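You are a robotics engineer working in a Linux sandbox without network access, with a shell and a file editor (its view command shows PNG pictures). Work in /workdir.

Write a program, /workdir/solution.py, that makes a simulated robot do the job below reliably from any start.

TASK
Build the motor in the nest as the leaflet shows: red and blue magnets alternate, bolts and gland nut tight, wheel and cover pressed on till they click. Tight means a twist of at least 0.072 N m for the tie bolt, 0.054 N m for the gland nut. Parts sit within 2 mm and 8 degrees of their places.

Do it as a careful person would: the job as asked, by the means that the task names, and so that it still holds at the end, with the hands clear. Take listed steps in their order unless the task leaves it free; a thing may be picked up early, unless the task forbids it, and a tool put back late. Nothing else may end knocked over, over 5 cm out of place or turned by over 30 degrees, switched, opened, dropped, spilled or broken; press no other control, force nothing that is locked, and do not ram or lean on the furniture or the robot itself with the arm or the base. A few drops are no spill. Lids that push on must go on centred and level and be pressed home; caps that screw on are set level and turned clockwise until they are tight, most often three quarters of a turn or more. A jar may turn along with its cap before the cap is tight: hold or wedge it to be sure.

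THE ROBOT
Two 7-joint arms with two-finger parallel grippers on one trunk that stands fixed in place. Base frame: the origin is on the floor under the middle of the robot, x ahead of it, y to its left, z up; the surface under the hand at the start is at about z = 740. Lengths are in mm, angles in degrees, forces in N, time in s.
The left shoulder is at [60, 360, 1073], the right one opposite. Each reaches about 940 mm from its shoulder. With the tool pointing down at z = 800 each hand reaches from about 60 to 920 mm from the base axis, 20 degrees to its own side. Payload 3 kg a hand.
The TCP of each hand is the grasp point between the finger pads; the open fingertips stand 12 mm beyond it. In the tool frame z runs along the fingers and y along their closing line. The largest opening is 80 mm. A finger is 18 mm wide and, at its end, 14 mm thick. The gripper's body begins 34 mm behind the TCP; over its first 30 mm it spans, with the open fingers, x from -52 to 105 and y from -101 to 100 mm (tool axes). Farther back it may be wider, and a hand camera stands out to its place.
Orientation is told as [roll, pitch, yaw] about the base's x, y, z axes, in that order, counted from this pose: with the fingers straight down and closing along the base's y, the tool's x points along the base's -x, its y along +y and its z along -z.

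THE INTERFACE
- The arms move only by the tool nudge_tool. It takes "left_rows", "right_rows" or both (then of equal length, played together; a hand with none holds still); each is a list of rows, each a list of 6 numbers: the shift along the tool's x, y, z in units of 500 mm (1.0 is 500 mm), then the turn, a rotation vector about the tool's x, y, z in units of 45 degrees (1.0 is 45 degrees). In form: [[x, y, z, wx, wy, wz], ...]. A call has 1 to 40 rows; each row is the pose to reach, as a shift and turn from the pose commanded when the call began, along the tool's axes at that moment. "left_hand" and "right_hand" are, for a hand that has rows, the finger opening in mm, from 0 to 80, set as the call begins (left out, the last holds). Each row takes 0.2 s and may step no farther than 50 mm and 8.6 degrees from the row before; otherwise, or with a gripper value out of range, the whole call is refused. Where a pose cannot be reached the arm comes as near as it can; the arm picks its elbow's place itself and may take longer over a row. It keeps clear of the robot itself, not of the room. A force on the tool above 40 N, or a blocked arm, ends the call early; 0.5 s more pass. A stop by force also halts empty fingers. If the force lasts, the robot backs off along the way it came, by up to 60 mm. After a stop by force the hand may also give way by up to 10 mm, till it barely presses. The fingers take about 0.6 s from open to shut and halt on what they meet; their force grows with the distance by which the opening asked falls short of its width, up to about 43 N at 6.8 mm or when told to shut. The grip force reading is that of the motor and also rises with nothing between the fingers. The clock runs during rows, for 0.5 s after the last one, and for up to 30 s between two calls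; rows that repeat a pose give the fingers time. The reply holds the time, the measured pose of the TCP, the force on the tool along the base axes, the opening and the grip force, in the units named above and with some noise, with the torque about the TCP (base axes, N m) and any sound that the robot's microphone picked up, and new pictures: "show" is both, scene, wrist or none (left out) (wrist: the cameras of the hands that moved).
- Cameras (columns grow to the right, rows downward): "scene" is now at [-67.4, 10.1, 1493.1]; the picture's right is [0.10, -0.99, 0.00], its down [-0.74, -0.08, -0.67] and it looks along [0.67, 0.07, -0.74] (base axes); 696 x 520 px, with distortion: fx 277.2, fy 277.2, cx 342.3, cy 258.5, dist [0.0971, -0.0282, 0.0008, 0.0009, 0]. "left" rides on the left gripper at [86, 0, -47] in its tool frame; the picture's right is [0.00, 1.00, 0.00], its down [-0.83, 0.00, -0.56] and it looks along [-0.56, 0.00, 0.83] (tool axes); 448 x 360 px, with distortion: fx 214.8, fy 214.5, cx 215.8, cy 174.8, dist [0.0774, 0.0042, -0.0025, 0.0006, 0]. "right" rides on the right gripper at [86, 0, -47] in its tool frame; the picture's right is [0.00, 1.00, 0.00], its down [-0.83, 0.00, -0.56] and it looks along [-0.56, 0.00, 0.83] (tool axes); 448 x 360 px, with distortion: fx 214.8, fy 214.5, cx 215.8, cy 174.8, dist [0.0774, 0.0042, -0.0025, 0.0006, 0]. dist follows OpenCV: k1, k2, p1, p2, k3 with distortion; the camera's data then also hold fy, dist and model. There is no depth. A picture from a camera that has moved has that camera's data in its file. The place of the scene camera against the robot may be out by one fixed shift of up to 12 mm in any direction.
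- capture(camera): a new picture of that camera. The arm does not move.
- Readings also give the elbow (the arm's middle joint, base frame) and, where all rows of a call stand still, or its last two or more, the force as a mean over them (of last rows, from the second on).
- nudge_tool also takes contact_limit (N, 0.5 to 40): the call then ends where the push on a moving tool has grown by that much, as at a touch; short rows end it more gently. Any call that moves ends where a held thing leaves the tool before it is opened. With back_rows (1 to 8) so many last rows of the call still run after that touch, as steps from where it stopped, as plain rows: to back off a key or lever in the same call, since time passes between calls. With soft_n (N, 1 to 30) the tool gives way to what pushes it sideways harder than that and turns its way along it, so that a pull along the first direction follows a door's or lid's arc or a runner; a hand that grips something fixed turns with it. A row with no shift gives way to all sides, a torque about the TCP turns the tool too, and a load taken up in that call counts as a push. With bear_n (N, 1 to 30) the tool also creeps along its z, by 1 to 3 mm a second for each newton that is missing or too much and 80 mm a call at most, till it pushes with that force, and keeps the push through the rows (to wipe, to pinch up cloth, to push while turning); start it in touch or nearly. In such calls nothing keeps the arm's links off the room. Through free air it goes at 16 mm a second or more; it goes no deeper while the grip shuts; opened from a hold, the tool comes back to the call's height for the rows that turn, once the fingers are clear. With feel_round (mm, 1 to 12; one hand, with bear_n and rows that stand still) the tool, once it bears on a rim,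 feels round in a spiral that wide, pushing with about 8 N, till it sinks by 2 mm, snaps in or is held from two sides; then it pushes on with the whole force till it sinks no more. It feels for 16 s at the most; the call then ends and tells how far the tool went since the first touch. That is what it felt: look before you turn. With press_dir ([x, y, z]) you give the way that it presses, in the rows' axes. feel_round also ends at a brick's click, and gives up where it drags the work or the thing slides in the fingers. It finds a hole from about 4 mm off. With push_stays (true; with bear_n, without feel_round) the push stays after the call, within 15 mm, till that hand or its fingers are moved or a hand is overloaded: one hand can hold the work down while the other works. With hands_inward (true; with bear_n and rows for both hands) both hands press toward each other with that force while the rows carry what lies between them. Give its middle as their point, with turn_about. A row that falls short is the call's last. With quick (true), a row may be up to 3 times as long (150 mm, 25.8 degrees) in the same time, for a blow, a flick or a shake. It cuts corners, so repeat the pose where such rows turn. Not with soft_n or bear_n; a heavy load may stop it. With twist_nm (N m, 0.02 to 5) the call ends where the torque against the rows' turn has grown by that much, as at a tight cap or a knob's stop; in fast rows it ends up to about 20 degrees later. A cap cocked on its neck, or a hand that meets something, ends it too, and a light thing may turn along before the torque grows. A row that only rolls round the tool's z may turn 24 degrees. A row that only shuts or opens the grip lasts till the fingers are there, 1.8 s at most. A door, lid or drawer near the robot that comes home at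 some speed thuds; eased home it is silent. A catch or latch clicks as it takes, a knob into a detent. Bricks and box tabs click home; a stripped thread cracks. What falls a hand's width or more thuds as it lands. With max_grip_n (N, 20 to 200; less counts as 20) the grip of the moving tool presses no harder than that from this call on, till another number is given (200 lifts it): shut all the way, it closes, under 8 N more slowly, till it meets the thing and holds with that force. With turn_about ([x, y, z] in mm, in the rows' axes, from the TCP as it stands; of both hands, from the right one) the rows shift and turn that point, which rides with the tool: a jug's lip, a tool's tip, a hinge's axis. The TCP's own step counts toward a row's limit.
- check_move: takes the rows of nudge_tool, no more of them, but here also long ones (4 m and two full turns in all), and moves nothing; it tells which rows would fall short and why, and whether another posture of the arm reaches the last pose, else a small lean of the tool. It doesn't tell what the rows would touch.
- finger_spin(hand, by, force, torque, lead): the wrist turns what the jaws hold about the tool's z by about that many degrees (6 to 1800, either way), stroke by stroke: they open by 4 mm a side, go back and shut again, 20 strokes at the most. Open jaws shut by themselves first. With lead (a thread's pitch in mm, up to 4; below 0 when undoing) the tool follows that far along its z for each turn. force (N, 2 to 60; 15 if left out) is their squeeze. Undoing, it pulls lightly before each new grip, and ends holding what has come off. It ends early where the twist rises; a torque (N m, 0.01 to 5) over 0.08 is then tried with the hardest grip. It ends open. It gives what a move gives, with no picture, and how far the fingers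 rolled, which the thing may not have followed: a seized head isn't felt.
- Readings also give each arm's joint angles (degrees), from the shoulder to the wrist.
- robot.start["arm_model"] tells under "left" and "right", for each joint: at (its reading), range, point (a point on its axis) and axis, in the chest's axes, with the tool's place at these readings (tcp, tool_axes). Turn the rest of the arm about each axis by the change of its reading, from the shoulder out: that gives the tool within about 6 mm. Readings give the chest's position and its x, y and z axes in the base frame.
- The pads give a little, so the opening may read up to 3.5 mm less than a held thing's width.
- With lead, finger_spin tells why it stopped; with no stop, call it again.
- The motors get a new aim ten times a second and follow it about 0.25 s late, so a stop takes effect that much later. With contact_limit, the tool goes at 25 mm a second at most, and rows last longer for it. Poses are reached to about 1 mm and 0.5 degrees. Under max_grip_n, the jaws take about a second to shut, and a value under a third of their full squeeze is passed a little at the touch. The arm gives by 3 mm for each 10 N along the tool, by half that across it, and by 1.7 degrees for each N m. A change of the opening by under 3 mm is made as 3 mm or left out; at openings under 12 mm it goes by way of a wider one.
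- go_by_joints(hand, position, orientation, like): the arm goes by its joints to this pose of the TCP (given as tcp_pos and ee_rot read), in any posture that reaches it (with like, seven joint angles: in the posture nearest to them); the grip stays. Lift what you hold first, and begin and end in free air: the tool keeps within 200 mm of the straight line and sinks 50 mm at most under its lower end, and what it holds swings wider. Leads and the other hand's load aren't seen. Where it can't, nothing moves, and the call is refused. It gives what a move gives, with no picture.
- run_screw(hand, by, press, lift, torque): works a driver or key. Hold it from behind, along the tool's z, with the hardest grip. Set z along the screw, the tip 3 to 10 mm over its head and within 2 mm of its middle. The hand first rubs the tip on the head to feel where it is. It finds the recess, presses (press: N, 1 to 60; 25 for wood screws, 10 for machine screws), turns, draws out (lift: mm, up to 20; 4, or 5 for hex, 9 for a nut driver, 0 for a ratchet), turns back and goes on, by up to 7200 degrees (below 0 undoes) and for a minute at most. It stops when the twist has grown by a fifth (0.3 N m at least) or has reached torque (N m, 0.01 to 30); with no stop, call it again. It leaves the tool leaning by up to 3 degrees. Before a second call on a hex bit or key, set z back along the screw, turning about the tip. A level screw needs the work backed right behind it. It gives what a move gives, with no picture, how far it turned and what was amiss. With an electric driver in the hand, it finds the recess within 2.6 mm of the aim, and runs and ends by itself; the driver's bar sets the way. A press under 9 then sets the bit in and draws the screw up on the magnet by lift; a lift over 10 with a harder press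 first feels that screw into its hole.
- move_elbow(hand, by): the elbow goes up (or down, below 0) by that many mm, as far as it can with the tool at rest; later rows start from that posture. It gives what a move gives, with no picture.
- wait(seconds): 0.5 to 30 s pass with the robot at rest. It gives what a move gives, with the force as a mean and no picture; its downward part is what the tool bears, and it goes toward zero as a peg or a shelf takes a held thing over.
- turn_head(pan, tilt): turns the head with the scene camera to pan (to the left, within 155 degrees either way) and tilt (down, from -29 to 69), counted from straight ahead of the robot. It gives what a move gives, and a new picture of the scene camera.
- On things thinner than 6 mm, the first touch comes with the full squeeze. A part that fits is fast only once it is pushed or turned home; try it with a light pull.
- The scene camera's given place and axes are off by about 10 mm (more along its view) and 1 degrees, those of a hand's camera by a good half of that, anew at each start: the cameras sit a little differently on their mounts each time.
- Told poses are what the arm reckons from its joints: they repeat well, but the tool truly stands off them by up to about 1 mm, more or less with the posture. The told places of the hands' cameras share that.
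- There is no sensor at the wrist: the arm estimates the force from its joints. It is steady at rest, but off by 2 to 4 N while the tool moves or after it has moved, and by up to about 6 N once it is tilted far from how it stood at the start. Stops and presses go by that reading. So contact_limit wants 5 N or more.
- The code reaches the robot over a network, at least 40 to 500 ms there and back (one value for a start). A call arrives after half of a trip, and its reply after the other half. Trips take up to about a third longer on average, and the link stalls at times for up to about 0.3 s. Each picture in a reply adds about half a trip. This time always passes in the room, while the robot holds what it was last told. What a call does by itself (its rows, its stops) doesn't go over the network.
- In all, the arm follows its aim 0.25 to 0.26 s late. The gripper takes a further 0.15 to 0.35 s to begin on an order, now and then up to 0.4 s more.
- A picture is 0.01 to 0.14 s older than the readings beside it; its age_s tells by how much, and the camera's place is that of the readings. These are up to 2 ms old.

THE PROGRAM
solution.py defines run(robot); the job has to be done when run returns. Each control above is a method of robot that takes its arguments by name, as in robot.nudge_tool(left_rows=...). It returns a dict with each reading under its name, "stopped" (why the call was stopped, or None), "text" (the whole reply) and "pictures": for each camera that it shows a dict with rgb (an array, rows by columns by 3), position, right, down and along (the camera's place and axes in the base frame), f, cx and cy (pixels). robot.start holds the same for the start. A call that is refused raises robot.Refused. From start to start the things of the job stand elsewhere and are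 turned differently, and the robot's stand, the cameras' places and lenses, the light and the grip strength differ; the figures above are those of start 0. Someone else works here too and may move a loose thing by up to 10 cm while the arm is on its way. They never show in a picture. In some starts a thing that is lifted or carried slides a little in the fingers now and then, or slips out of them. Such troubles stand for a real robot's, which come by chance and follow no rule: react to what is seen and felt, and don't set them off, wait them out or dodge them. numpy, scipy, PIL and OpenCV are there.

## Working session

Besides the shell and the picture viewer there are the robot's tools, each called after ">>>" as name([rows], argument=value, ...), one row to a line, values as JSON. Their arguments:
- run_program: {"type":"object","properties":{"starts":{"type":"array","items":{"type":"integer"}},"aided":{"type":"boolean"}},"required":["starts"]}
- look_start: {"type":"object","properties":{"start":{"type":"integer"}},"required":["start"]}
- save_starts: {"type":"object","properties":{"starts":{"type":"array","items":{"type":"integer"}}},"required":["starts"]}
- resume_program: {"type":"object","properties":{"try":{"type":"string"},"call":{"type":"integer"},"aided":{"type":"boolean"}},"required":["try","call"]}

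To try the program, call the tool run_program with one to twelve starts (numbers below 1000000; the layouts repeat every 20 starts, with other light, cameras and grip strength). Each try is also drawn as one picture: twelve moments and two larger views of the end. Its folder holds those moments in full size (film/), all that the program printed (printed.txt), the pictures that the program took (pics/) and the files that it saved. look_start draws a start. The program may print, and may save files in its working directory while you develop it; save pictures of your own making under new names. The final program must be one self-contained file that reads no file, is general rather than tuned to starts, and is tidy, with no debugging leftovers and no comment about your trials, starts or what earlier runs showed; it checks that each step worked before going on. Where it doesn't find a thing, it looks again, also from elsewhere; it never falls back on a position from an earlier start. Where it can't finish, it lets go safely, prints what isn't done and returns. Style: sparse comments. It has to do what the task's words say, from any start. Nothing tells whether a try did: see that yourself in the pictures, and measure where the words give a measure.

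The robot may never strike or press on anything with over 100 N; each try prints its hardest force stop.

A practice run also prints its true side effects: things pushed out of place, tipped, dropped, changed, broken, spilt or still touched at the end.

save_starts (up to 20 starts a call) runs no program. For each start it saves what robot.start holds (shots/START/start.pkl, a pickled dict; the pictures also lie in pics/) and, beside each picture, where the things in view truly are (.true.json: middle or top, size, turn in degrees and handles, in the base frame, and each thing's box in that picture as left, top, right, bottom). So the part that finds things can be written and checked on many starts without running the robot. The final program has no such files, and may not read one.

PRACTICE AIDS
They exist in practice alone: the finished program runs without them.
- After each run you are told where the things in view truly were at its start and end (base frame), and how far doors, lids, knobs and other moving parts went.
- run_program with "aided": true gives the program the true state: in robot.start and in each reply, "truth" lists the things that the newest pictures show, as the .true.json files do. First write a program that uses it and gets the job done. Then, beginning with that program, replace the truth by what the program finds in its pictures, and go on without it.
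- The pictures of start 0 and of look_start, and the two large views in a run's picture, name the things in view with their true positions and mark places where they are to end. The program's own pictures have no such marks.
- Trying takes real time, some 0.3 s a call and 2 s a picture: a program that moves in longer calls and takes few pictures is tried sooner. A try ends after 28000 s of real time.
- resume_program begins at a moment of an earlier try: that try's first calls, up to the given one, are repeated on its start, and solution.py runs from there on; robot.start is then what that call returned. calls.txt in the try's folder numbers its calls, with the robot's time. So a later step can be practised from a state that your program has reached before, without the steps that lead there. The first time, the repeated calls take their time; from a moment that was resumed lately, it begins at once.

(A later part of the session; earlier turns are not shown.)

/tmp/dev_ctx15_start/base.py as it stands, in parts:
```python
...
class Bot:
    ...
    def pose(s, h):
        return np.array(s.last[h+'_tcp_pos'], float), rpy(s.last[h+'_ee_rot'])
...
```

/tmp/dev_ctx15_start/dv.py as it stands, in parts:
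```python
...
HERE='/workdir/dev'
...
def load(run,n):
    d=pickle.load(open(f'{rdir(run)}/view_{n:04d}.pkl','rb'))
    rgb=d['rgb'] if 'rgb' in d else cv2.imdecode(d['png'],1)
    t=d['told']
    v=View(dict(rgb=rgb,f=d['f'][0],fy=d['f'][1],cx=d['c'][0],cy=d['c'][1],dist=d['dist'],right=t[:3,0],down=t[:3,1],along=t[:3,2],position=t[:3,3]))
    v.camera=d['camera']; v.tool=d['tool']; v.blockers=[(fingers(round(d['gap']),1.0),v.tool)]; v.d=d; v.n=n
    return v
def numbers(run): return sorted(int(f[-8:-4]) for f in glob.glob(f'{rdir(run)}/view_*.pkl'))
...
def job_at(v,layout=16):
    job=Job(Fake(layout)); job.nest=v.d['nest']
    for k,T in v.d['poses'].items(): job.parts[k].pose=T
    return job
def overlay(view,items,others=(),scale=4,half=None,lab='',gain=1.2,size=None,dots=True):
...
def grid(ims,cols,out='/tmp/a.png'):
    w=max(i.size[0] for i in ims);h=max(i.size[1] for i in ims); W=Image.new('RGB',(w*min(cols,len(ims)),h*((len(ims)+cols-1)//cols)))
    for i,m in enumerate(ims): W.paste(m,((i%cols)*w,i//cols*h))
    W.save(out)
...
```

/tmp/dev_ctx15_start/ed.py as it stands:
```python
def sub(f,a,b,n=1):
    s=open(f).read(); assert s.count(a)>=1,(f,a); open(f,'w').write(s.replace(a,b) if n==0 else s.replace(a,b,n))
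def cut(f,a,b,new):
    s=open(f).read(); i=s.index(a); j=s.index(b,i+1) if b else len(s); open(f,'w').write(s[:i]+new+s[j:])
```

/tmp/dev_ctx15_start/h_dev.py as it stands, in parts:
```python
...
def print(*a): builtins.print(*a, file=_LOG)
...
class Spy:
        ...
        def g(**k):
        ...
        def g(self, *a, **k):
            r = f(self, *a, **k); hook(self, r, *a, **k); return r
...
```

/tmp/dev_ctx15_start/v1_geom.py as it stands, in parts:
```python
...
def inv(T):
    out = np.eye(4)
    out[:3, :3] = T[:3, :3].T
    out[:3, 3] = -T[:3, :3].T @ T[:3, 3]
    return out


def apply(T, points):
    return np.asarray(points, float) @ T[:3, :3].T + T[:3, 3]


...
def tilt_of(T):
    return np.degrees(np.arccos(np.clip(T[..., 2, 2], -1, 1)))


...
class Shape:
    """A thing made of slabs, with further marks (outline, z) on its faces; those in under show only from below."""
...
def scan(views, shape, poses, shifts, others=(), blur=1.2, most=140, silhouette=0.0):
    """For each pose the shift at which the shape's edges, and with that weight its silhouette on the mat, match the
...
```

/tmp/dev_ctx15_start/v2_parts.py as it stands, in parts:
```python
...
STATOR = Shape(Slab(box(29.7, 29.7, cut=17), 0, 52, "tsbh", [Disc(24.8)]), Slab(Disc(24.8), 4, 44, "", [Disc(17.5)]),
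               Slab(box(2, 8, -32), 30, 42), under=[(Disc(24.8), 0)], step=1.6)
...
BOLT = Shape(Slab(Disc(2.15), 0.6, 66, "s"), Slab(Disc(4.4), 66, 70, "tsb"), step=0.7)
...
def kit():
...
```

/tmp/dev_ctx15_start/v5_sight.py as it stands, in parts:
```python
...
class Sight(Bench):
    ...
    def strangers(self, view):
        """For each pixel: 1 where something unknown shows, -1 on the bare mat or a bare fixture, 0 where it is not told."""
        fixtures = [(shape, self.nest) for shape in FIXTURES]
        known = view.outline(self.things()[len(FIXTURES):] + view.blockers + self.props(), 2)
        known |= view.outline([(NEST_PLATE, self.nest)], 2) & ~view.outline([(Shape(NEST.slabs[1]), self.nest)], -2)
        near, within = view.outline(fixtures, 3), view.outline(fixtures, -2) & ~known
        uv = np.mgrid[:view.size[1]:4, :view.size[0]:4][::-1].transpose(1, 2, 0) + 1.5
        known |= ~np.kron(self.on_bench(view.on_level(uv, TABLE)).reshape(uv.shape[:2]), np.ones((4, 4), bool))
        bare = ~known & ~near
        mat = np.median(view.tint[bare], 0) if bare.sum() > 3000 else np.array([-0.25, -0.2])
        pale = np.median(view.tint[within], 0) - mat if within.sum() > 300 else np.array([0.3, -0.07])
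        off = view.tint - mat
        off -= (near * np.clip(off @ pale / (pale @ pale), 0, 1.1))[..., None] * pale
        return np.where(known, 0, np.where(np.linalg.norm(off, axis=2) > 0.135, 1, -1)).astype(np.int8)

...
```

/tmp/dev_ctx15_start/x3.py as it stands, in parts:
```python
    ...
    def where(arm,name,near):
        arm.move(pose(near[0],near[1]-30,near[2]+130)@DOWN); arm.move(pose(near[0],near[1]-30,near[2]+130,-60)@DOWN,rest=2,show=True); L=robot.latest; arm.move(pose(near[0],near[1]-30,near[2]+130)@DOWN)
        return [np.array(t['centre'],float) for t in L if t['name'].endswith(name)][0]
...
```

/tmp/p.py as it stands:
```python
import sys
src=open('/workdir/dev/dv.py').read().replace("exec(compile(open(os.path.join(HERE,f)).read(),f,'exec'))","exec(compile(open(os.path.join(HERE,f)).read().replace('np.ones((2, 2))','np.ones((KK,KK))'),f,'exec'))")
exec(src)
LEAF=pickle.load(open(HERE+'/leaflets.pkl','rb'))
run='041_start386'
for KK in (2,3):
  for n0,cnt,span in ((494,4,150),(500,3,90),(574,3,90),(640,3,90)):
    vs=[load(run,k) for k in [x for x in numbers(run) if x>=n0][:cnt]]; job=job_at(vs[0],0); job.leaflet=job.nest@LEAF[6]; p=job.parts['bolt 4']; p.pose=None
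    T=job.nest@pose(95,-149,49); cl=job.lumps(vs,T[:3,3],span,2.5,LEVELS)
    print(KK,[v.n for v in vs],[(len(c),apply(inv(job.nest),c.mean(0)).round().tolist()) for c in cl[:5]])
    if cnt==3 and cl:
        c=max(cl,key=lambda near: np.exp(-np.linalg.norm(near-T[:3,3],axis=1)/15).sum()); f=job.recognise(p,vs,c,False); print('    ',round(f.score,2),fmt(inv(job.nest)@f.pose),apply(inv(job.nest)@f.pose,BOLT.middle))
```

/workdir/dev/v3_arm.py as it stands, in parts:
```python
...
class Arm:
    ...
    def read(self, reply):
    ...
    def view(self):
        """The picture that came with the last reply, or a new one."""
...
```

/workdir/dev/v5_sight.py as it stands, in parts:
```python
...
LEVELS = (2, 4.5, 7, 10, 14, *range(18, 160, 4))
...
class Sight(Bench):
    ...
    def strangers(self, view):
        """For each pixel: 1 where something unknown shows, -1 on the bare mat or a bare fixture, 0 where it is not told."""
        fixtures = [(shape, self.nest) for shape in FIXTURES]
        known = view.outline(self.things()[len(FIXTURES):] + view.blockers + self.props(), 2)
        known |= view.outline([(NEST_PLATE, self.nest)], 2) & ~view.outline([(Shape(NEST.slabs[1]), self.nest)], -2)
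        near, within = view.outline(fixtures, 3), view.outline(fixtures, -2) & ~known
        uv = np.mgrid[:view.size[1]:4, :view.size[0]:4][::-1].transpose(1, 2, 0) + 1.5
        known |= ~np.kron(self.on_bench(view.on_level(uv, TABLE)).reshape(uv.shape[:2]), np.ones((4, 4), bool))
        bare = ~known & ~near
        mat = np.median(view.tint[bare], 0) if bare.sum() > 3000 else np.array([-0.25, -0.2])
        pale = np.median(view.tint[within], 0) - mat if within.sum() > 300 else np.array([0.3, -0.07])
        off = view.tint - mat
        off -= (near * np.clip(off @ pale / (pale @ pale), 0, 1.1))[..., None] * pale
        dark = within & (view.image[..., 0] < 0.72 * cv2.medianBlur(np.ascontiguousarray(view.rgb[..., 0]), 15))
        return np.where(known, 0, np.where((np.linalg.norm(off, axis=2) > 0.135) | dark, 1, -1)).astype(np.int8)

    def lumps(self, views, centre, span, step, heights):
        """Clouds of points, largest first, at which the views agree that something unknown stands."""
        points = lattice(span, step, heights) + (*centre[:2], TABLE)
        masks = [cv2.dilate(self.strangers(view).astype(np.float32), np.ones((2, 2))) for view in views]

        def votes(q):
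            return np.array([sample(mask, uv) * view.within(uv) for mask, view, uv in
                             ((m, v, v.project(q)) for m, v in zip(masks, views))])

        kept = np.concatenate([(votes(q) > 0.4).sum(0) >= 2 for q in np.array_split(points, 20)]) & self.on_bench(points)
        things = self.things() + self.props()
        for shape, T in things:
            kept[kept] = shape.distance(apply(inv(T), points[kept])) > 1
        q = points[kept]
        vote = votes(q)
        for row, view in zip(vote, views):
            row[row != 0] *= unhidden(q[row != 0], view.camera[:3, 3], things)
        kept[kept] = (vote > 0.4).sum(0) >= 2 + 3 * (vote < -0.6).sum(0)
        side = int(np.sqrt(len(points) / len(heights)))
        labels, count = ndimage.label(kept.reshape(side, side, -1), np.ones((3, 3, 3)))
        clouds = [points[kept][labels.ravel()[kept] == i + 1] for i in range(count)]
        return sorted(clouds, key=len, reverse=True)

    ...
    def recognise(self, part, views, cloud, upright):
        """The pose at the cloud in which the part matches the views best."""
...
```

```bash
cd /workdir/dev; cat > /tmp/e.py <<'E'
exec(open('/workdir/dev/ed.py').read())
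sub('v5_sight.py','''        dark = within & (view.image[..., 0] < 0.72 * cv2.medianBlur(np.ascontiguousarray(view.rgb[..., 0]), 15))
        return np.where(known, 0, np.where((np.linalg.norm(off, axis=2) > 0.135) | dark, 1, -1)).astype(np.int8)''','''        return np.where(known, 0, np.where(np.linalg.norm(off, axis=2) > 0.135, 1, -1)).astype(np.int8)''')
sub('v5_sight.py','''        masks = [cv2.dilate(self.strangers(view).astype(np.float32), np.ones((2, 2))) for view in views]
''','''        grow = 3 if step < 3 else 2
        masks = [cv2.dilate(self.strangers(view).astype(np.float32), np.ones((grow, grow))) for view in views]
''')
sub('v5_sight.py','''        labels, count = ndimage.label(kept.reshape(side, side, -1), np.ones((3, 3, 3)))
''','''        joined = ndimage.maximum_filter(kept.reshape(side, side, -1), (2 * grow - 3, 2 * grow - 3, 1))
        labels, count = ndimage.label(joined, np.ones((3, 3, 3)))
''')
E
python3 /tmp/e.py; sed -i 's/for KK in (2,3)/for KK in (2,)/' /tmp/p.py; OMP_NUM_THREADS=1 python3 /tmp/p.py; cat > /tmp/r2.py <<'E'
exec(open('/workdir/dev/dv.py').read())
import sys
LEAF=pickle.load(open(HERE+'/leaflets.pkl','rb'))
for f in sorted(glob.glob('/tmp/cases/*.pkl'))[int(sys.argv[1])::2]:
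    c=pickle.load(open(f,'rb')); run,n=c['run'],c['n']; vs=[load(run,k) for k in [x for x in numbers(run) if x>=n][:3]]
    job=job_at(vs[0],0); job.leaflet=job.nest@LEAF[int(run.split('start')[1])%20]; p=job.parts[c['name']]; p.pose=None; m=apply(job.nest,c['true'])
    clouds=job.lumps(vs,m,90,2.5,LEVELS); cloud=max(clouds,key=lambda near: np.exp(-np.linalg.norm(near-m,axis=1)/15).sum())
    fit=job.recognise(p,vs,cloud,False); old=max(c['fits'],key=lambda g:g[1]); out=[]
    for T,s in ((old[0],old[1]),(fit.pose,fit.score)):
        P=inv(job.nest)@T; t,tt=tilt_of(P),c['tt']; dt=min(abs(t-tt),abs(180-t-tt) if p.flips or p.shape is STATOR else 999); e=np.linalg.norm(apply(P,p.shape.middle)-c['true'])
        out+=['BAD' if dt>8 or e>(46 if p.name=='driver' else 5) or s<.28 else 'ok',round(s,2),round(t),round(e,1)]
    print(run,n,p.name,c['tt'],len(c['cloud']),len(cloud),*out,'FLIP' if p.shape is BOLT and old[0][:3,2]@fit.pose[:3,2]<0 else '',flush=True)
E
for i in 0 1; do OMP_NUM_THREADS=1 nohup python3 /tmp/r2.py $i > /tmp/r2_$i.log 2>&1 & done
```

```text
2 [494, 495, 496, 498] [(10, [94.0, -119.0, 52.0]), (3, [98.0, -164.0, 59.0]), (1, [105.0, -199.0, 50.0])]
2 [500, 501, 502] [(64, [94.0, -144.0, 52.0])]
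     0.41 (94.1,-116.4,51.5 y-89.5 t92.5) [  94.42 -151.65   49.89]
2 [574, 575, 576] [(63, [94.0, -142.0, 51.0]), (1, [67.0, -142.0, 122.0])]
     0.3 (94.5,-184.3,49.0 y90.1 t88.7) [  94.48 -149.02   49.82]
2 [640, 641, 642] [(58, [94.0, -141.0, 52.0])]
     0.41 (94.1,-116.8,51.5 y-89.7 t92.2) [  94.29 -152.04   50.08]
```

```bash
cd /workdir/dev; cat > /tmp/h.py <<'E'
exec(open('/workdir/dev/dv.py').read())
HEAD=Shape(BOLT.slabs[1],step=0.7); p=kit()['bolt 1']; ims=[]; R=[]
cs=[pickle.load(open(f,'rb')) for f in sorted(glob.glob('/tmp/cases/*.pkl'))]
cs=[(c['run'],c['n'],max(c['fits'],key=lambda g:g[1])[0]) for c in cs if 'bolt' in c['name'] and c['tt']>20]
nest=load('041_start386',500).d['nest']
cs+=[('041_start386',n,nest@pose(94.1,-116.5,51.5,yaw=-90,pitch=92.4)) for n in (500,574,640)]
for run,n,T in cs:
    vs=[load(run,k) for k in [x for x in numbers(run) if x>=n][:3]]
    sh=np.array([k*T[:3,2]+(0,0,z) for k in np.arange(-7,7.1) for z in (-2,-1,0,1,2)])
    (a,A),(b,B)=[scan(vs,HEAD,[X],sh,blur=1.0)[0] for X in (T,T@p.flip)]
    R.append(f'{a:.2f}/{b:.2f}')
    if a<b*1.4: ims.append(overlay(vs[0],[(BOLT,A if a>b else B)],size=250,lab=f'{run[-3:]} {n} {a:.2f} {b:.2f}'))
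print(*R); grid(ims,5)
E
OMP_NUM_THREADS=1 python3 /tmp/h.py
```

```text
0.24/0.01 0.26/0.03 0.11/0.03 0.15/0.02 0.14/0.01 0.26/0.01 0.02/0.20 0.09/0.02 0.25/0.04 0.16/0.01 0.15/0.00 0.18/0.03 0.17/0.03 0.27/0.02 0.21/0.05 0.25/-0.04 0.03/0.17 0.13/0.02 0.24/0.02 0.14/0.02 0.03/0.05 0.19/0.01 0.20/0.02 0.29/0.02 0.30/0.02 0.13/0.01 0.16/0.02 0.32/0.01 0.21/0.01 0.19/0.01 0.26/0.03 0.29/0.03 0.16/0.04 0.23/-0.03 0.16/0.05 0.27/0.10 0.23/0.03 0.14/0.03 0.16/0.01 0.22/0.03 0.22/0.02 0.24/0.04 0.18/0.02 0.26/0.05 0.27/0.03 -0.01/0.14 -0.03/0.16 0.01/0.11
```

View /tmp/a.png

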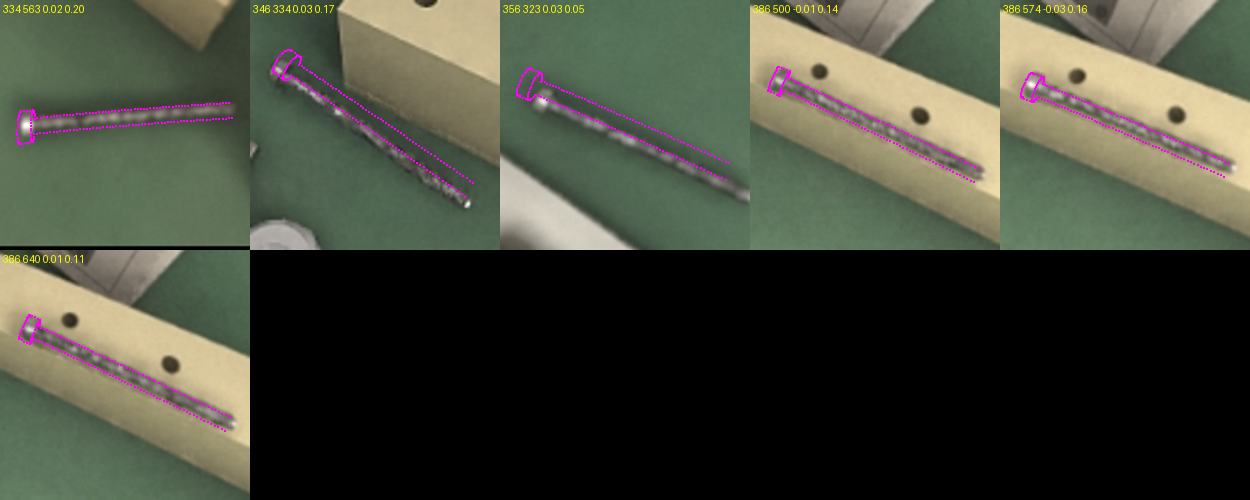

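```bash
cd /workdir/dev; wc -l v*.py x*.py; wc -l /tmp/r2_0.log /tmp/r2_1.log; grep BAD /tmp/r2_0.log /tmp/r2_1.log | cut -c1-220; ps aux | grep python | head
```

```text
   473 v1_geom.py
   130 v2_parts.py
   279 v3_arm.py
   160 v4_bench.py
   418 v5_sight.py
   221 v6_plans.py
   172 v7_hands.py
   299 v8_job.py
    26 x.py
    10 x1.py
     3 x2.py
    22 x3.py
    11 x4.py
    17 x5.py
    31 x6.py
    49 x7.py
    16 x8.py
  2337 total
  13 /tmp/r2_0.log
  13 /tmp/r2_1.log
  26 total
agent    15382  0.0  0.0   4320  2636 ?        S    20:02   0:00 grep python
```

```bash
cd /workdir/dev; cat v5_sight.py
```

```text
# ---------------------------------------------------------------- seeing

LEVELS = (2, 4.5, 7, 10, 14, *range(18, 160, 4))


def attitudes(part, cloud, upright):
    """The turns in which to try the part on a cloud."""
    period = part.plug[1] if part.plug else part.period
    level = [pose(yaw=a) for a in range(0, period or 1, 10)]
    if upright:
        return level
    offsets = cloud - cloud.mean(0)
    x, y, z = np.linalg.eigh(offsets.T @ offsets)[1][:, -1]
    along, slope = np.degrees(np.arctan2(y, x)), np.degrees(np.arccos(np.clip(z, -1, 1)))
    axes = [(along + a, 88.2 if part.shape is BOLT else 90) for a in range(0, 180 if part.flips else 360, 12)]
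    axes += [(along, slope), (along + 180, 180 - slope)]
    tilts = (20, 45, 68) if part.slender else (25, 55)
    axes += [(a, tilt) for a in range(0, 360, 30) for tilt in tilts + tuple(180 - t for t in tilts if not part.flips)]
    turns = [pose(yaw=a, pitch=tilt) @ pose(yaw=spin) for a, tilt in axes
             for spin in range(0, period or 1, 90 if tilt == 90 or period > 90 else 30)]
    return turns + level + ([] if part.flips else [R @ pose(roll=180) for R in level])


def gold_rings(views, centre):
    """The board's pose, face up, that has its four rings where the views agree on spots of gold, and how plain those are."""
    maps = []
    for view in views:
        yellow = view.tint @ np.float32((1, -1))
        spots, field = (cv2.GaussianBlur(yellow, (0, 0), blur) for blur in (2, 6))
        maps.append(spots - np.maximum(field, np.median(yellow[view.bare > 0.5]) - 0.1))

    def gold(points):
        return np.mean([sample(image, view.project(points)) for image, view in zip(maps, views)], 0)

    points = lattice(36, 1.2, np.arange(-20, 24, 1.2)) + centre
    volume = gold(points).reshape(61, 61, -1)
    peaks = points[(volume == ndimage.maximum_filter(volume, 5)).ravel()]
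    a, b, c = np.swapaxes(list(itertools.permutations(peaks[np.argsort(-gold(peaks))[:16]], 3)), 0, 1)
    x, z = unit(b - a), unit(np.cross(b - a, c - a))
    poses = np.tile(np.eye(4), (len(a), 1, 1))
    poses[:, :3] = np.stack([x, np.cross(z, x), z, (b + c) / 2 - 1.7 * z], -1)
    plain = np.sort(gold(spread(poses, [(*p, 1.7) for p in corners(11.3)])), 1)[:, :2].mean(1) * (z[:, 2] > 0)
    return poses[plain.argmax()], plain.max()


class Sight(Bench):
    def find_nest(self):
        """A first place for the nest, from the pale fixtures on the green mat in the scene camera's picture."""
        g = lattice(450, 6.0)
        tops = np.max([np.where(s.outline.outside(g) < -3, s.z1, 0) for shape in FIXTURES for s in shape.slabs], 0)
        gap = np.min([s.outline.outside(g) for shape in FIXTURES for s in shape.slabs], 0)
        pale, green = (g + tops[:, None] * UP)[tops > 0][::4], g[(gap > 8) & (gap < 30) & (g[:, 0] < 60)][::8]
        shifts = lattice(260, 5.0) + (640, 50, TABLE)
        for pan, tilt in ((0, 48), (12, 42), (-12, 54)):
            view = View(self.robot.turn_head(pan=pan, tilt=tilt)["pictures"]["scene"])
            red = view.tint[..., 0] - np.median(sample(view.tint[..., 0], view.project(shifts[None, ::7])))
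            red, found = np.clip(red / 0.25, 0, 1), []
            for yaw in range(-12, 13, 3):
                on, off = (sample(red, view.project(shifts[:, None] + apply(pose(yaw=yaw), p))).mean(1) for p in (pale, green))
                found.append(((on - off).max(), *shifts[(on - off).argmax()], yaw))
            score, *place = max(found)
            if score > 0.45:
                return pose(*place)
        raise Trouble("the nest is not in sight")

    def find_leaflet(self, views):
        """Its foot is where none of the views shows the mat."""
        step, g = 4.0, lattice(520, 4.0)
        bare = np.zeros(len(g), bool)
        for view in views:
            uv = view.project(apply(self.nest, g))
            bare |= (sample(view.bare, uv) > 0.5) & view.within(uv)
        bare = bare.reshape(261, 261).T.astype(np.float32)
        inside, outside = (box(200 + d, 210 + d, 200).rim(12)[0] for d in (-4, 4))
        shifts, found = lattice(200, step)[:, :2] + (220, 0), []
        for yaw in range(-30, 31, 2):
            a, b = (sample(bare, (shifts[:, None] + p[p[:, 0] < 120] @ pose(yaw=yaw)[:2, :2].T) / step + 130).mean(1)
                    for p in (outside, inside))
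            found.append(((a - b).max(), *shifts[(a - b).argmax()], 0, yaw))
        score, *place = max(found)
        if score > 0.4:
            self.leaflet = self.nest @ pose(*place)

    def on_bench(self, points):
        x, y, _ = np.moveaxis(apply(inv(self.nest), points), -1, 0)
        return (x > -335) & (x < 400) & (np.abs(y) < 628)

    def strangers(self, view):
        """For each pixel: 1 where something unknown shows, -1 on the bare mat or a bare fixture, 0 where it is not told."""
        fixtures = [(shape, self.nest) for shape in FIXTURES]
        known = view.outline(self.things()[len(FIXTURES):] + view.blockers + self.props(), 2)
        known |= view.outline([(NEST_PLATE, self.nest)], 2) & ~view.outline([(Shape(NEST.slabs[1]), self.nest)], -2)
        near, within = view.outline(fixtures, 3), view.outline(fixtures, -2) & ~known
        uv = np.mgrid[:view.size[1]:4, :view.size[0]:4][::-1].transpose(1, 2, 0) + 1.5
        known |= ~np.kron(self.on_bench(view.on_level(uv, TABLE)).reshape(uv.shape[:2]), np.ones((4, 4), bool))
        bare = ~known & ~near
        mat = np.median(view.tint[bare], 0) if bare.sum() > 3000 else np.array([-0.25, -0.2])
        pale = np.median(view.tint[within], 0) - mat if within.sum() > 300 else np.array([0.3, -0.07])
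        off = view.tint - mat
        off -= (near * np.clip(off @ pale / (pale @ pale), 0, 1.1))[..., None] * pale
        return np.where(known, 0, np.where(np.linalg.norm(off, axis=2) > 0.135, 1, -1)).astype(np.int8)

    def lumps(self, views, centre, span, step, heights):
        """Clouds of points, largest first, at which the views agree that something unknown stands."""
        points = lattice(span, step, heights) + (*centre[:2], TABLE)
        grow = 3 if step < 3 else 2
        masks = [cv2.dilate(self.strangers(view).astype(np.float32), np.ones((grow, grow))) for view in views]

        def votes(q):
            return np.array([sample(mask, uv) * view.within(uv) for mask, view, uv in
                             ((m, v, v.project(q)) for m, v in zip(masks, views))])

        kept = np.concatenate([(votes(q) > 0.4).sum(0) >= 2 for q in np.array_split(points, 20)]) & self.on_bench(points)
        things = self.things() + self.props()
        for shape, T in things:
            kept[kept] = shape.distance(apply(inv(T), points[kept])) > 1
        q = points[kept]
        vote = votes(q)
        for row, view in zip(vote, views):
            row[row != 0] *= unhidden(q[row != 0], view.camera[:3, 3], things)
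        kept[kept] = (vote > 0.4).sum(0) >= 2 + 3 * (vote < -0.6).sum(0)
        side = int(np.sqrt(len(points) / len(heights)))
        joined = ndimage.maximum_filter(kept.reshape(side, side, -1), (2 * grow - 3, 2 * grow - 3, 1))
        labels, count = ndimage.label(joined, np.ones((3, 3, 3)))
        clouds = [points[kept][labels.ravel()[kept] == i + 1] for i in range(count)]
        return sorted(clouds, key=len, reverse=True)

    def overview(self, arm, height=300):
        """Pictures of this arm's half of the bench."""
        self.send_home(self.other(arm))
        views = []
        for x, y, turn in ((-200, 130, 0), (-200, 400, 0), (60, 420, 0), (80, 130, 0), (-30, 330, -90), (-30, 250, 90)):
            T = pose(*apply(self.nest, (x, arm.sign * y, height)), turn * arm.sign) @ DOWN
            views.append(self.look(arm, arm.drawn_in(T, 12), 80))
        return views

    def calibrate(self, arm):
        """Finds how the hand's camera sits, and the nest as this arm sees it; returns an overview."""
        self.send_home(self.other(arm))
        views = []
        for turn, height, ahead, tip in ((0, 230, -60, 0), (0, 160, -15, 0), (95, 160, -15, 0), (-80, 160, -15, 0),
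                                         (-80, 175, -15, 20), (-80, 175, -15, -18), (-170, 160, -15, 0), (-170, 215, 20, 0)):
            centre = pose(*self.nest[:2, 3], TABLE + 40, arm.bearing(self.nest) + arm.sign * turn)
            views.append(self.look(arm, arm.drawn_in(centre @ pose(pitch=tip) @ pose(ahead, 0, height - 40) @ DOWN), 80))
            if len(views) == 1 and arm is self.arms[0]:
                self.nest = scan(views, NEST, [self.nest], lattice(66, 2.0), blur=1.6)[0][1]
        marks = np.array([(0, 0, 40), (40, 40, 40), (-40, 40, 40), (0, -40, 40)])
        seen = [view.project(apply(scan([view], NEST, [self.nest], lattice(26, 2.0), blur=1.6)[0][1], marks)) for view in views]
        sigma = np.array([6, 6, 6, 0.8, 0.8, 0.8, 20, 20, 0.7, 3])

        def place(x, view):
            return inv(view.told @ twist(x[:6])) @ self.nest @ pose(*x[6:])

        def misfit(x):
            return np.concatenate([(v.pixels(apply(place(x, v), marks)) - uv).ravel() / 2 for v, uv in zip(views, seen)]
                                  + [x / sigma])

        first = least_squares(misfit, np.zeros(10), loss="cauchy").x
        first = refine(views, NEST, place, np.zeros(10), sigma / 4, (), (7, 5, 4, 3, 2), first, 0.15).x
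        overview = self.overview(arm)
        fit = refine(views + overview, NEST, place, np.zeros(10), sigma / 4, (), (3, 2, 1.5, 1.5), first, 0.15)
        if fit.score < 0.4:
            raise Trouble(f"the {arm.side} camera could not be checked against the nest")
        arm.fix, found = twist(fit.x[:6]), self.nest @ pose(*fit.x[6:])
        if arm is self.arms[0]:
            self.nest = shifted(found, z=TABLE - found[2, 3])
        change = self.nest[:3, 3] - found[:3, 3]
        arm.shift, arm.bias = arm.shift + change, arm.bias - change
        for view in overview:
            view.correct(arm.fix, change)
        return overview

    def look_round(self, point, height, count, *without):
        """Views of the point from up to four sides, by the arm that is best placed."""
        arm = min(self.arms, key=lambda a: np.linalg.norm(a.shoulder - point) + 0.15 * np.linalg.norm(a.tool[:3, 3] - point))
        self.send_home(self.other(arm))
        facing = arm.bearing(pose(*point))
        return [self.look(arm, self.viewpoint(arm, point, facing + arm.sign * turn, height, 22, *without), 80)
                for turn in ((0, -90, -170, 85) if count < 4 else (85, 0, -90, -170))[:count]]

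    def recognise(self, part, views, cloud, upright):
        """The pose at the cloud in which the part matches the views best."""
        centre, others = cloud.mean(0), self.around(cloud.mean(0), part)
        T, plain = gold_rings(views, centre) if part.shape is BOARD else (None, 0)
        if plain > 0.14:
            best = max((settle(views, BOARD, T @ pose(yaw=a), (1, 1, 1, 3, 3, 3), others) for a in range(0, 360, 90)),
                       key=lambda fit: fit.score)
            if best.score > 0.42:
                best.score += 0.1
                return best
        masks = np.array([self.strangers(view) for view in views])
        blobs = [view.outline([(Shape(Slab(hull(cloud), cloud[:, 2].min(), cloud[:, 2].max())), np.eye(4))], 3) & (mask > 0)
                 for view, mask in zip(views, masks)]

        def worth(score, T):
            skin = apply(T, part.shape.skin(4))
            buried = np.any([skin[:, 2] < TABLE - 3] + [shape.distance(apply(inv(T), skin)) < -2 for shape, T in others], 0)
            shown = np.concatenate([view.outline([(part.shape, T)], 2)[blob] for view, blob in zip(views, blobs)])
            unsupported = max(TABLE - skin[:, 2].min(), -self.rise(skin[None], 3, 0, part)[0])
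            return (score * (1 if upright else min(1, 0.2 + shown.sum() / max(1, len(shown))))
                    - buried.mean() - np.clip(0.06 * (unsupported - 2.5), 0, 0.3))

        def overlap(T):
            outlines = np.array([view.outline([(part.shape, T)]) for view in views])
            return (outlines & (masks > 0)).sum() / max(1, (outlines & (masks != 0) | blobs).sum())

        def tumbled(T):
            fit = settle(views, part.shape, T, (2, 2, 2, 8, 8, 8), others, windows=(5, 4, 3, 2, 1.5, 1.5))
            fit.score -= 0.16 if part.shape is WASHER else 0.06
            return fit

        poses = np.array([pose(*centre) @ R @ pose(*-part.shape.core) for R in attitudes(part, cloud, upright)])
        poses[:, 2, 3] += TABLE - spread(poses, part.shape.points)[..., 2].min(1)
        ups = self.rise(spread(poses, part.shape.skin(6)), -2, 0, part)
        poses = [*poses, *(shifted(T, z=up) for T, up in zip(poses, ups) if up > 1.5)]
        found = scan(views, part.shape, poses, lattice(24 if upright else 10, 1.5), others)
        found = [T for _, T in sorted(found[:200], key=lambda pair: -worth(*pair))]
        resting = [T for T in found if abs(wrap(tilt_of(T), 90)) < 2][:2 if upright else 6]
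        fits = [settle(views, part.shape, T, (2, 2, 0.2, 0.6, 0.6, 5), others) for T in resting]
        if not upright:
            fits += [tumbled(T) for T in found[:6]]
            best = max(fits, key=lambda fit: worth(fit.score, fit.pose)).pose
            for T in (best, best @ part.flip):
                spins = [T @ pose(yaw=a) for a in range(0, part.plug[1] if part.plug else part.period or 1, 10)]
                fits.append(tumbled(scan(views, part.shape, spins, lattice(2, 1, range(-2, 3)), others)[0][1]))
        most = max(1, *(fit.count for fit in fits))
        for fit in fits:
            fit.score = worth(min(fit.score, 0.3 + (fit.score - 0.3) * fit.count / most), fit.pose)
        best = max(fits, key=lambda fit: fit.score + 0.6 * overlap(fit.pose) * (part.shape in (MAGNET, BOLT)))
        told = np.concatenate([mask[view.outline([(part.shape, best.pose)])] for view, mask in zip(views, masks)])
        best.score *= min(1, 3 * (told > 0).sum() / max(30, (told != 0).sum()), 1 if upright else len(cloud) / 25)
        if part.shape is BOARD and (best.pose[2, 2] > 0) != (plain > 0.1):
            best.pose = best.pose @ part.flip
        return best

    def examine(self, cloud):
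        """Views from close by of a thing that may lie anyhow, and its cloud as they show it."""
        for _ in range(2):
            centre = cloud.mean(0)
            views = self.look_round(centre, 150, 3)
            cloud = max(self.lumps(views, centre, 90, 2.5, LEVELS) or [cloud],
                        key=lambda near: np.exp(-np.linalg.norm(near - centre, axis=1) / 15).sum())
            if np.linalg.norm(cloud.mean(0) - centre) < 25:
                break
        return views, cloud

    def identify(self, parts, clouds, views, upright):
        """Looks at one cloud after another till each of the parts has turned up; returns those that have not."""
        fits, best = [], []
        for cloud in clouds:
            try:
                close, cloud = (self.look_round(np.r_[cloud.mean(0)[:2], TABLE + 15], 200, 2), cloud) if upright else self.examine(cloud)
            except Trouble:
                continue
            fits.append([(self.recognise(part, close, cloud, upright), close) for part in parts])
            scores = np.array([[fit.score for fit, _ in row] for row in fits])
            best = [(parts[j], *fits[i][j]) for i, j in zip(*linear_sum_assignment(scores, True))
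                    if scores[i, j] > (0.36 if upright else 0.28)]
            if len(best) == len(parts) and min(fit.score for _, fit, _ in best) > 0.5:
                break
        for part, fit, _ in best:
            part.pose, part.lost = fit.pose if upright else self.rested(part, fit.pose), False
        for part, _, close in best:
            if part.plug:
                part.oriented = upright
                part.oriented = self.orient(part, close + views)
        return [part for part in parts if part.pose is None or part.lost]

    def orient(self, part, views):
        """Turns the part's pose to where its white connector shows; false if the views do not tell."""
        middle, period = part.plug
        spot = np.array([(0, y, z) for y in (-4, 0, 4) for z in (-2, 2)]) + middle
        body = Slab(Disc(60), 0, 1.6) if part.shape is BOARD else part.shape.slabs[0]
        others = [(Shape(body), part.pose), *self.around(part.middle, part)]
        flips = [np.eye(4)] if part.oriented or part.shape is BOARD else [np.eye(4), part.flip]

        def shine(T):
            rgb = np.vstack([view.colours(apply(T, spot), others, view.image) for view in views])
            return max(1.0, np.median(2 * rgb[:, 0] - rgb[:, 1])) if len(rgb) > 3 else 0.0

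        faces = sorted((max((part.pose @ pose(yaw=turn) @ F for F in flips), key=shine) for turn in range(0, 360, period)), key=shine)
        least, *_, second, first = map(shine, faces)
        sure = first > (1.25 * second + 4 if least else 1.8 * second + 10)
        if sure:
            part.pose = faces[-1]
        return sure

    def redness(self, views, points):
        """Well over 0 where these points look red, well under 0 where they look blue."""
        tints = np.vstack([view.colours(points, (), view.tint) for view in views])
        return float(np.median(tints @ (1, -1))) if len(tints) else 0.0

    def in_slot(self, magnet, views):
        """Whether the magnet's end shows in its colour, flush with the rotor."""
        rotor = self.parts["rotor"].pose
        grey = apply(rotor, [(*c, 77.3) for d in (8, 9, 10) for c in corners(d)])
        end = apply(self.goal(magnet), [(x, 0, 30.3) for x in range(-3, 4)])
        views = [view for view in views if unhidden(end[3:4], view.camera[:3, 3], [(Shape(*ROTOR.slabs[-2:]), rotor)])[0]]
        return bool(views) and (self.redness(views, end) - self.redness(views, grey) - 0.05) * magnet.colour > 0.25

    def uncovered(self, part, views):
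        """Whether the part is the washer, and the bearing, whose rim looks like it, shows bare."""
        if part.shape is not WASHER:
            return False
        bearing = self.parts["rear bearing"]
        others = self.around(bearing.middle, part, bearing)
        return settle(views, INNER_RACE, bearing.pose, (0.5,) * 6, others, windows=(2, 1.5)).score > 0.38

    def follow(self, part, views, others, span=21):
        """Corrects the pose of a part in the motor, which may have been pushed a little, or turned within the span."""
        turns = [part.pose @ pose(yaw=a) for a in (range(-span, span + 1, 3) if part.shape is ROTOR else (0,))]
        found = scan(views, part.shape, turns, lattice(1, 0.5), others)
        T = max(found, key=lambda f: f[0] - 0.001 * abs(yaw_of(inv(part.pose) @ f[1])))[1]
        fit = settle(views, part.shape, T, (0.4, 0.4, 0.3, 0.5, 0.5, 2), others, windows=(3, 2, 1.5, 1.5))
        if fit.score > 0.3 and fit.count > 60:
            part.pose = shifted(fit.pose, z=part.pose[2, 3] - fit.pose[2, 3])

    def survey(self):
        self.stand_back()
        self.nest = self.find_nest()
        views = [view for arm in self.arms for view in self.calibrate(arm)]
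        self.find_leaflet(views)
        for part in self.parts.values():
            part.pose = None if part.home is None else self.nest @ part.home
        missing = [part for part in self.parts.values() if part.pose is None]
        for height in (None, 340, 270):
            views = [view for arm in self.arms for view in self.overview(arm, height)] if height else views
            clouds = self.lumps(views, self.nest[:3, 3], 640, 4, (3, 9, 16, 26, 40, 56, 72))[:len(missing) + 5]
            clouds[:len(missing)] = sorted(clouds[:len(missing)], key=lambda cloud: cloud[0, 1])
            missing = self.identify(missing, clouds, views, height != 270)
            if not missing:
                return
        raise Trouble(f"the {missing[0].name} was not found")

    def find(self, part):
        """Looks for a lost part: round where it was last, then all over the bench."""
        last = part.pose
        middle = apply(last, part.shape.middle)
        try:
            views = self.look_round(np.r_[middle[:2], TABLE + 20], 210, 4, part)
            for place in (part.seat, part.home):
                seated = place is part.seat
                part.pose = last if place is None else self.goal(part) if seated else self.nest @ place
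                if place is None or np.linalg.norm((part.middle - middle)[:2]) > 70 or seated and self.uncovered(part, views):
                    continue
                if self.in_slot(part, views) if seated and part.shape is MAGNET else self.confirm(part, views, 3, 0.5):
                    part.lost = False
                    return
            for other in self.parts.values():
                loose = other.home is None and other.pose is not None and not (other.fitted or other.lost)
                if loose and np.linalg.norm((other.middle - middle)[:2]) < 130 and not self.confirm(other, views, 7, keep=True):
                    other.lost = True
                    self.find(other)
            for span, step, height in ((150, 2.5, 0), (640, 4, 300), (640, 4, 260)):
                part.pose = None
                if height:
                    views = [view for arm in self.arms for view in self.overview(arm, height)]
                clouds = self.lumps(views, self.nest[:3, 3] if height else middle, span, step,
                                    LEVELS[:5] + LEVELS[5:21:2] if height else LEVELS)
                if not self.identify([part], clouds[:5], views, False):
                    return
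        finally:
            part.pose = last if part.lost else part.pose
        raise Trouble(f"the {part.name} was not found")

    def face(self, part):
        """The point of the part to aim the camera at."""
        points = apply(part.pose, part.shape.points)
        return np.r_[part.middle[:2], max(part.middle[2], points[:, 2].max() - 20)]

    def confirm(self, part, views, span, least=0.3, keep=False):
        """Corrects the part's pose from the views; false if they do not show it within the span. With keep, the pose
        stays, and a part that other things hide passes."""
        others = self.around(part.middle, part)
        lying = 45 < tilt_of(part.pose) < 135
        cornered = lying or part.period and part.shape.radius > 20
        turns = np.arange(-(span // 3), span // 3 + 1) * span / 2.5 if cornered and span > 3 else (0,)
        foot = part.middle if tilt_of(part.pose) > 45 else part.pose[:3, 3]
        poses = [about(foot, a * UP) @ part.pose for a in turns]
        T = scan(views, part.shape, poses, lattice(span, 1.0), others, silhouette=4 * (lying and part.shape is BOLT))[0][1]
        fit = settle(views, part.shape, T, (1.5, 1.5, 0.5, 0.6, 0.6, 3), others, windows=(3, 2, 1.5, 1.5))
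        if fit.score > least and not keep:
            part.pose = fit.pose
        return fit.score > least or keep and fit.count < 30

    def check_grasp(self, arm, view, doubt=False):
        """Corrects the grasp for what the part has moved in the fingers; false if the view does not show it there."""
        shape, others = arm.part.shape, self.around(arm.load[:3, 3])

        def fitted(grasp, sigma):
            fit = refine([view], shape, lambda x, _: inv(view.camera) @ view.tool @ twist(x) @ inv(grasp), np.zeros(6), sigma,
                         others, (3, 2, 1.5, 1.5), slack=0.15)
            fit.pose = grasp @ inv(twist(fit.x))
            return fit

        tight, pads = (0.25, 0.3, 1.0, 0.7, 1.2, 0.5), lattice(8, 4)[:, [0, 2, 1]] + (0, 0, 3.5)
        fits = [fitted(arm.grasp, tight)]
        if doubt or fits[0].score < 0.4:
            for pitches, aside, most, sigma in ((range(-45, 46, 3), 12, 6, (1, 0.3, 1, 0.7, 2, 0.5)), ((0,), 0, 1, tight)):
                turns = [view.tool @ pose(pitch=a) @ inv(arm.taken) for a in pitches]
                slides = np.array([(x, 0, z) for x in range(-aside, aside + 1) for z in range(-5, 32)]) @ view.tool[:3, :3].T
                grasps = [inv(T) @ view.tool for _, T in scan([view], shape, turns, slides, others)[:most]]
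                fits += [fitted(G, sigma) for G in grasps if shape.distance(apply(G, pads)).min() < 0.5]

        def worth(fit):
            moved = np.abs(untwist(inv(arm.taken) @ fit.pose))
            tipped = min(0.012 * moved[4], 0.08 + 0.002 * moved[4]) * (1 + (fit.score < 0.55))
            price = 0.06 * (fit is not fits[0]) + 0.02 * min(5, moved[0]) + tipped
            return fit.score * min(1, fit.count / max(1, fits[0].count)) ** 0.5 - price

        best = max(fits, key=worth)
        old, new = (apply(inv(G), shape.points) for G in (arm.grasp, best.pose))
        moved = (np.linalg.norm(new - old, axis=1) > 1 + 0.008 * np.linalg.norm(old, axis=1)).any()
        if worth(best) > 0.25 and (moved or doubt):
            arm.grasp = best.pose
        return worth(best) > 0.25
```

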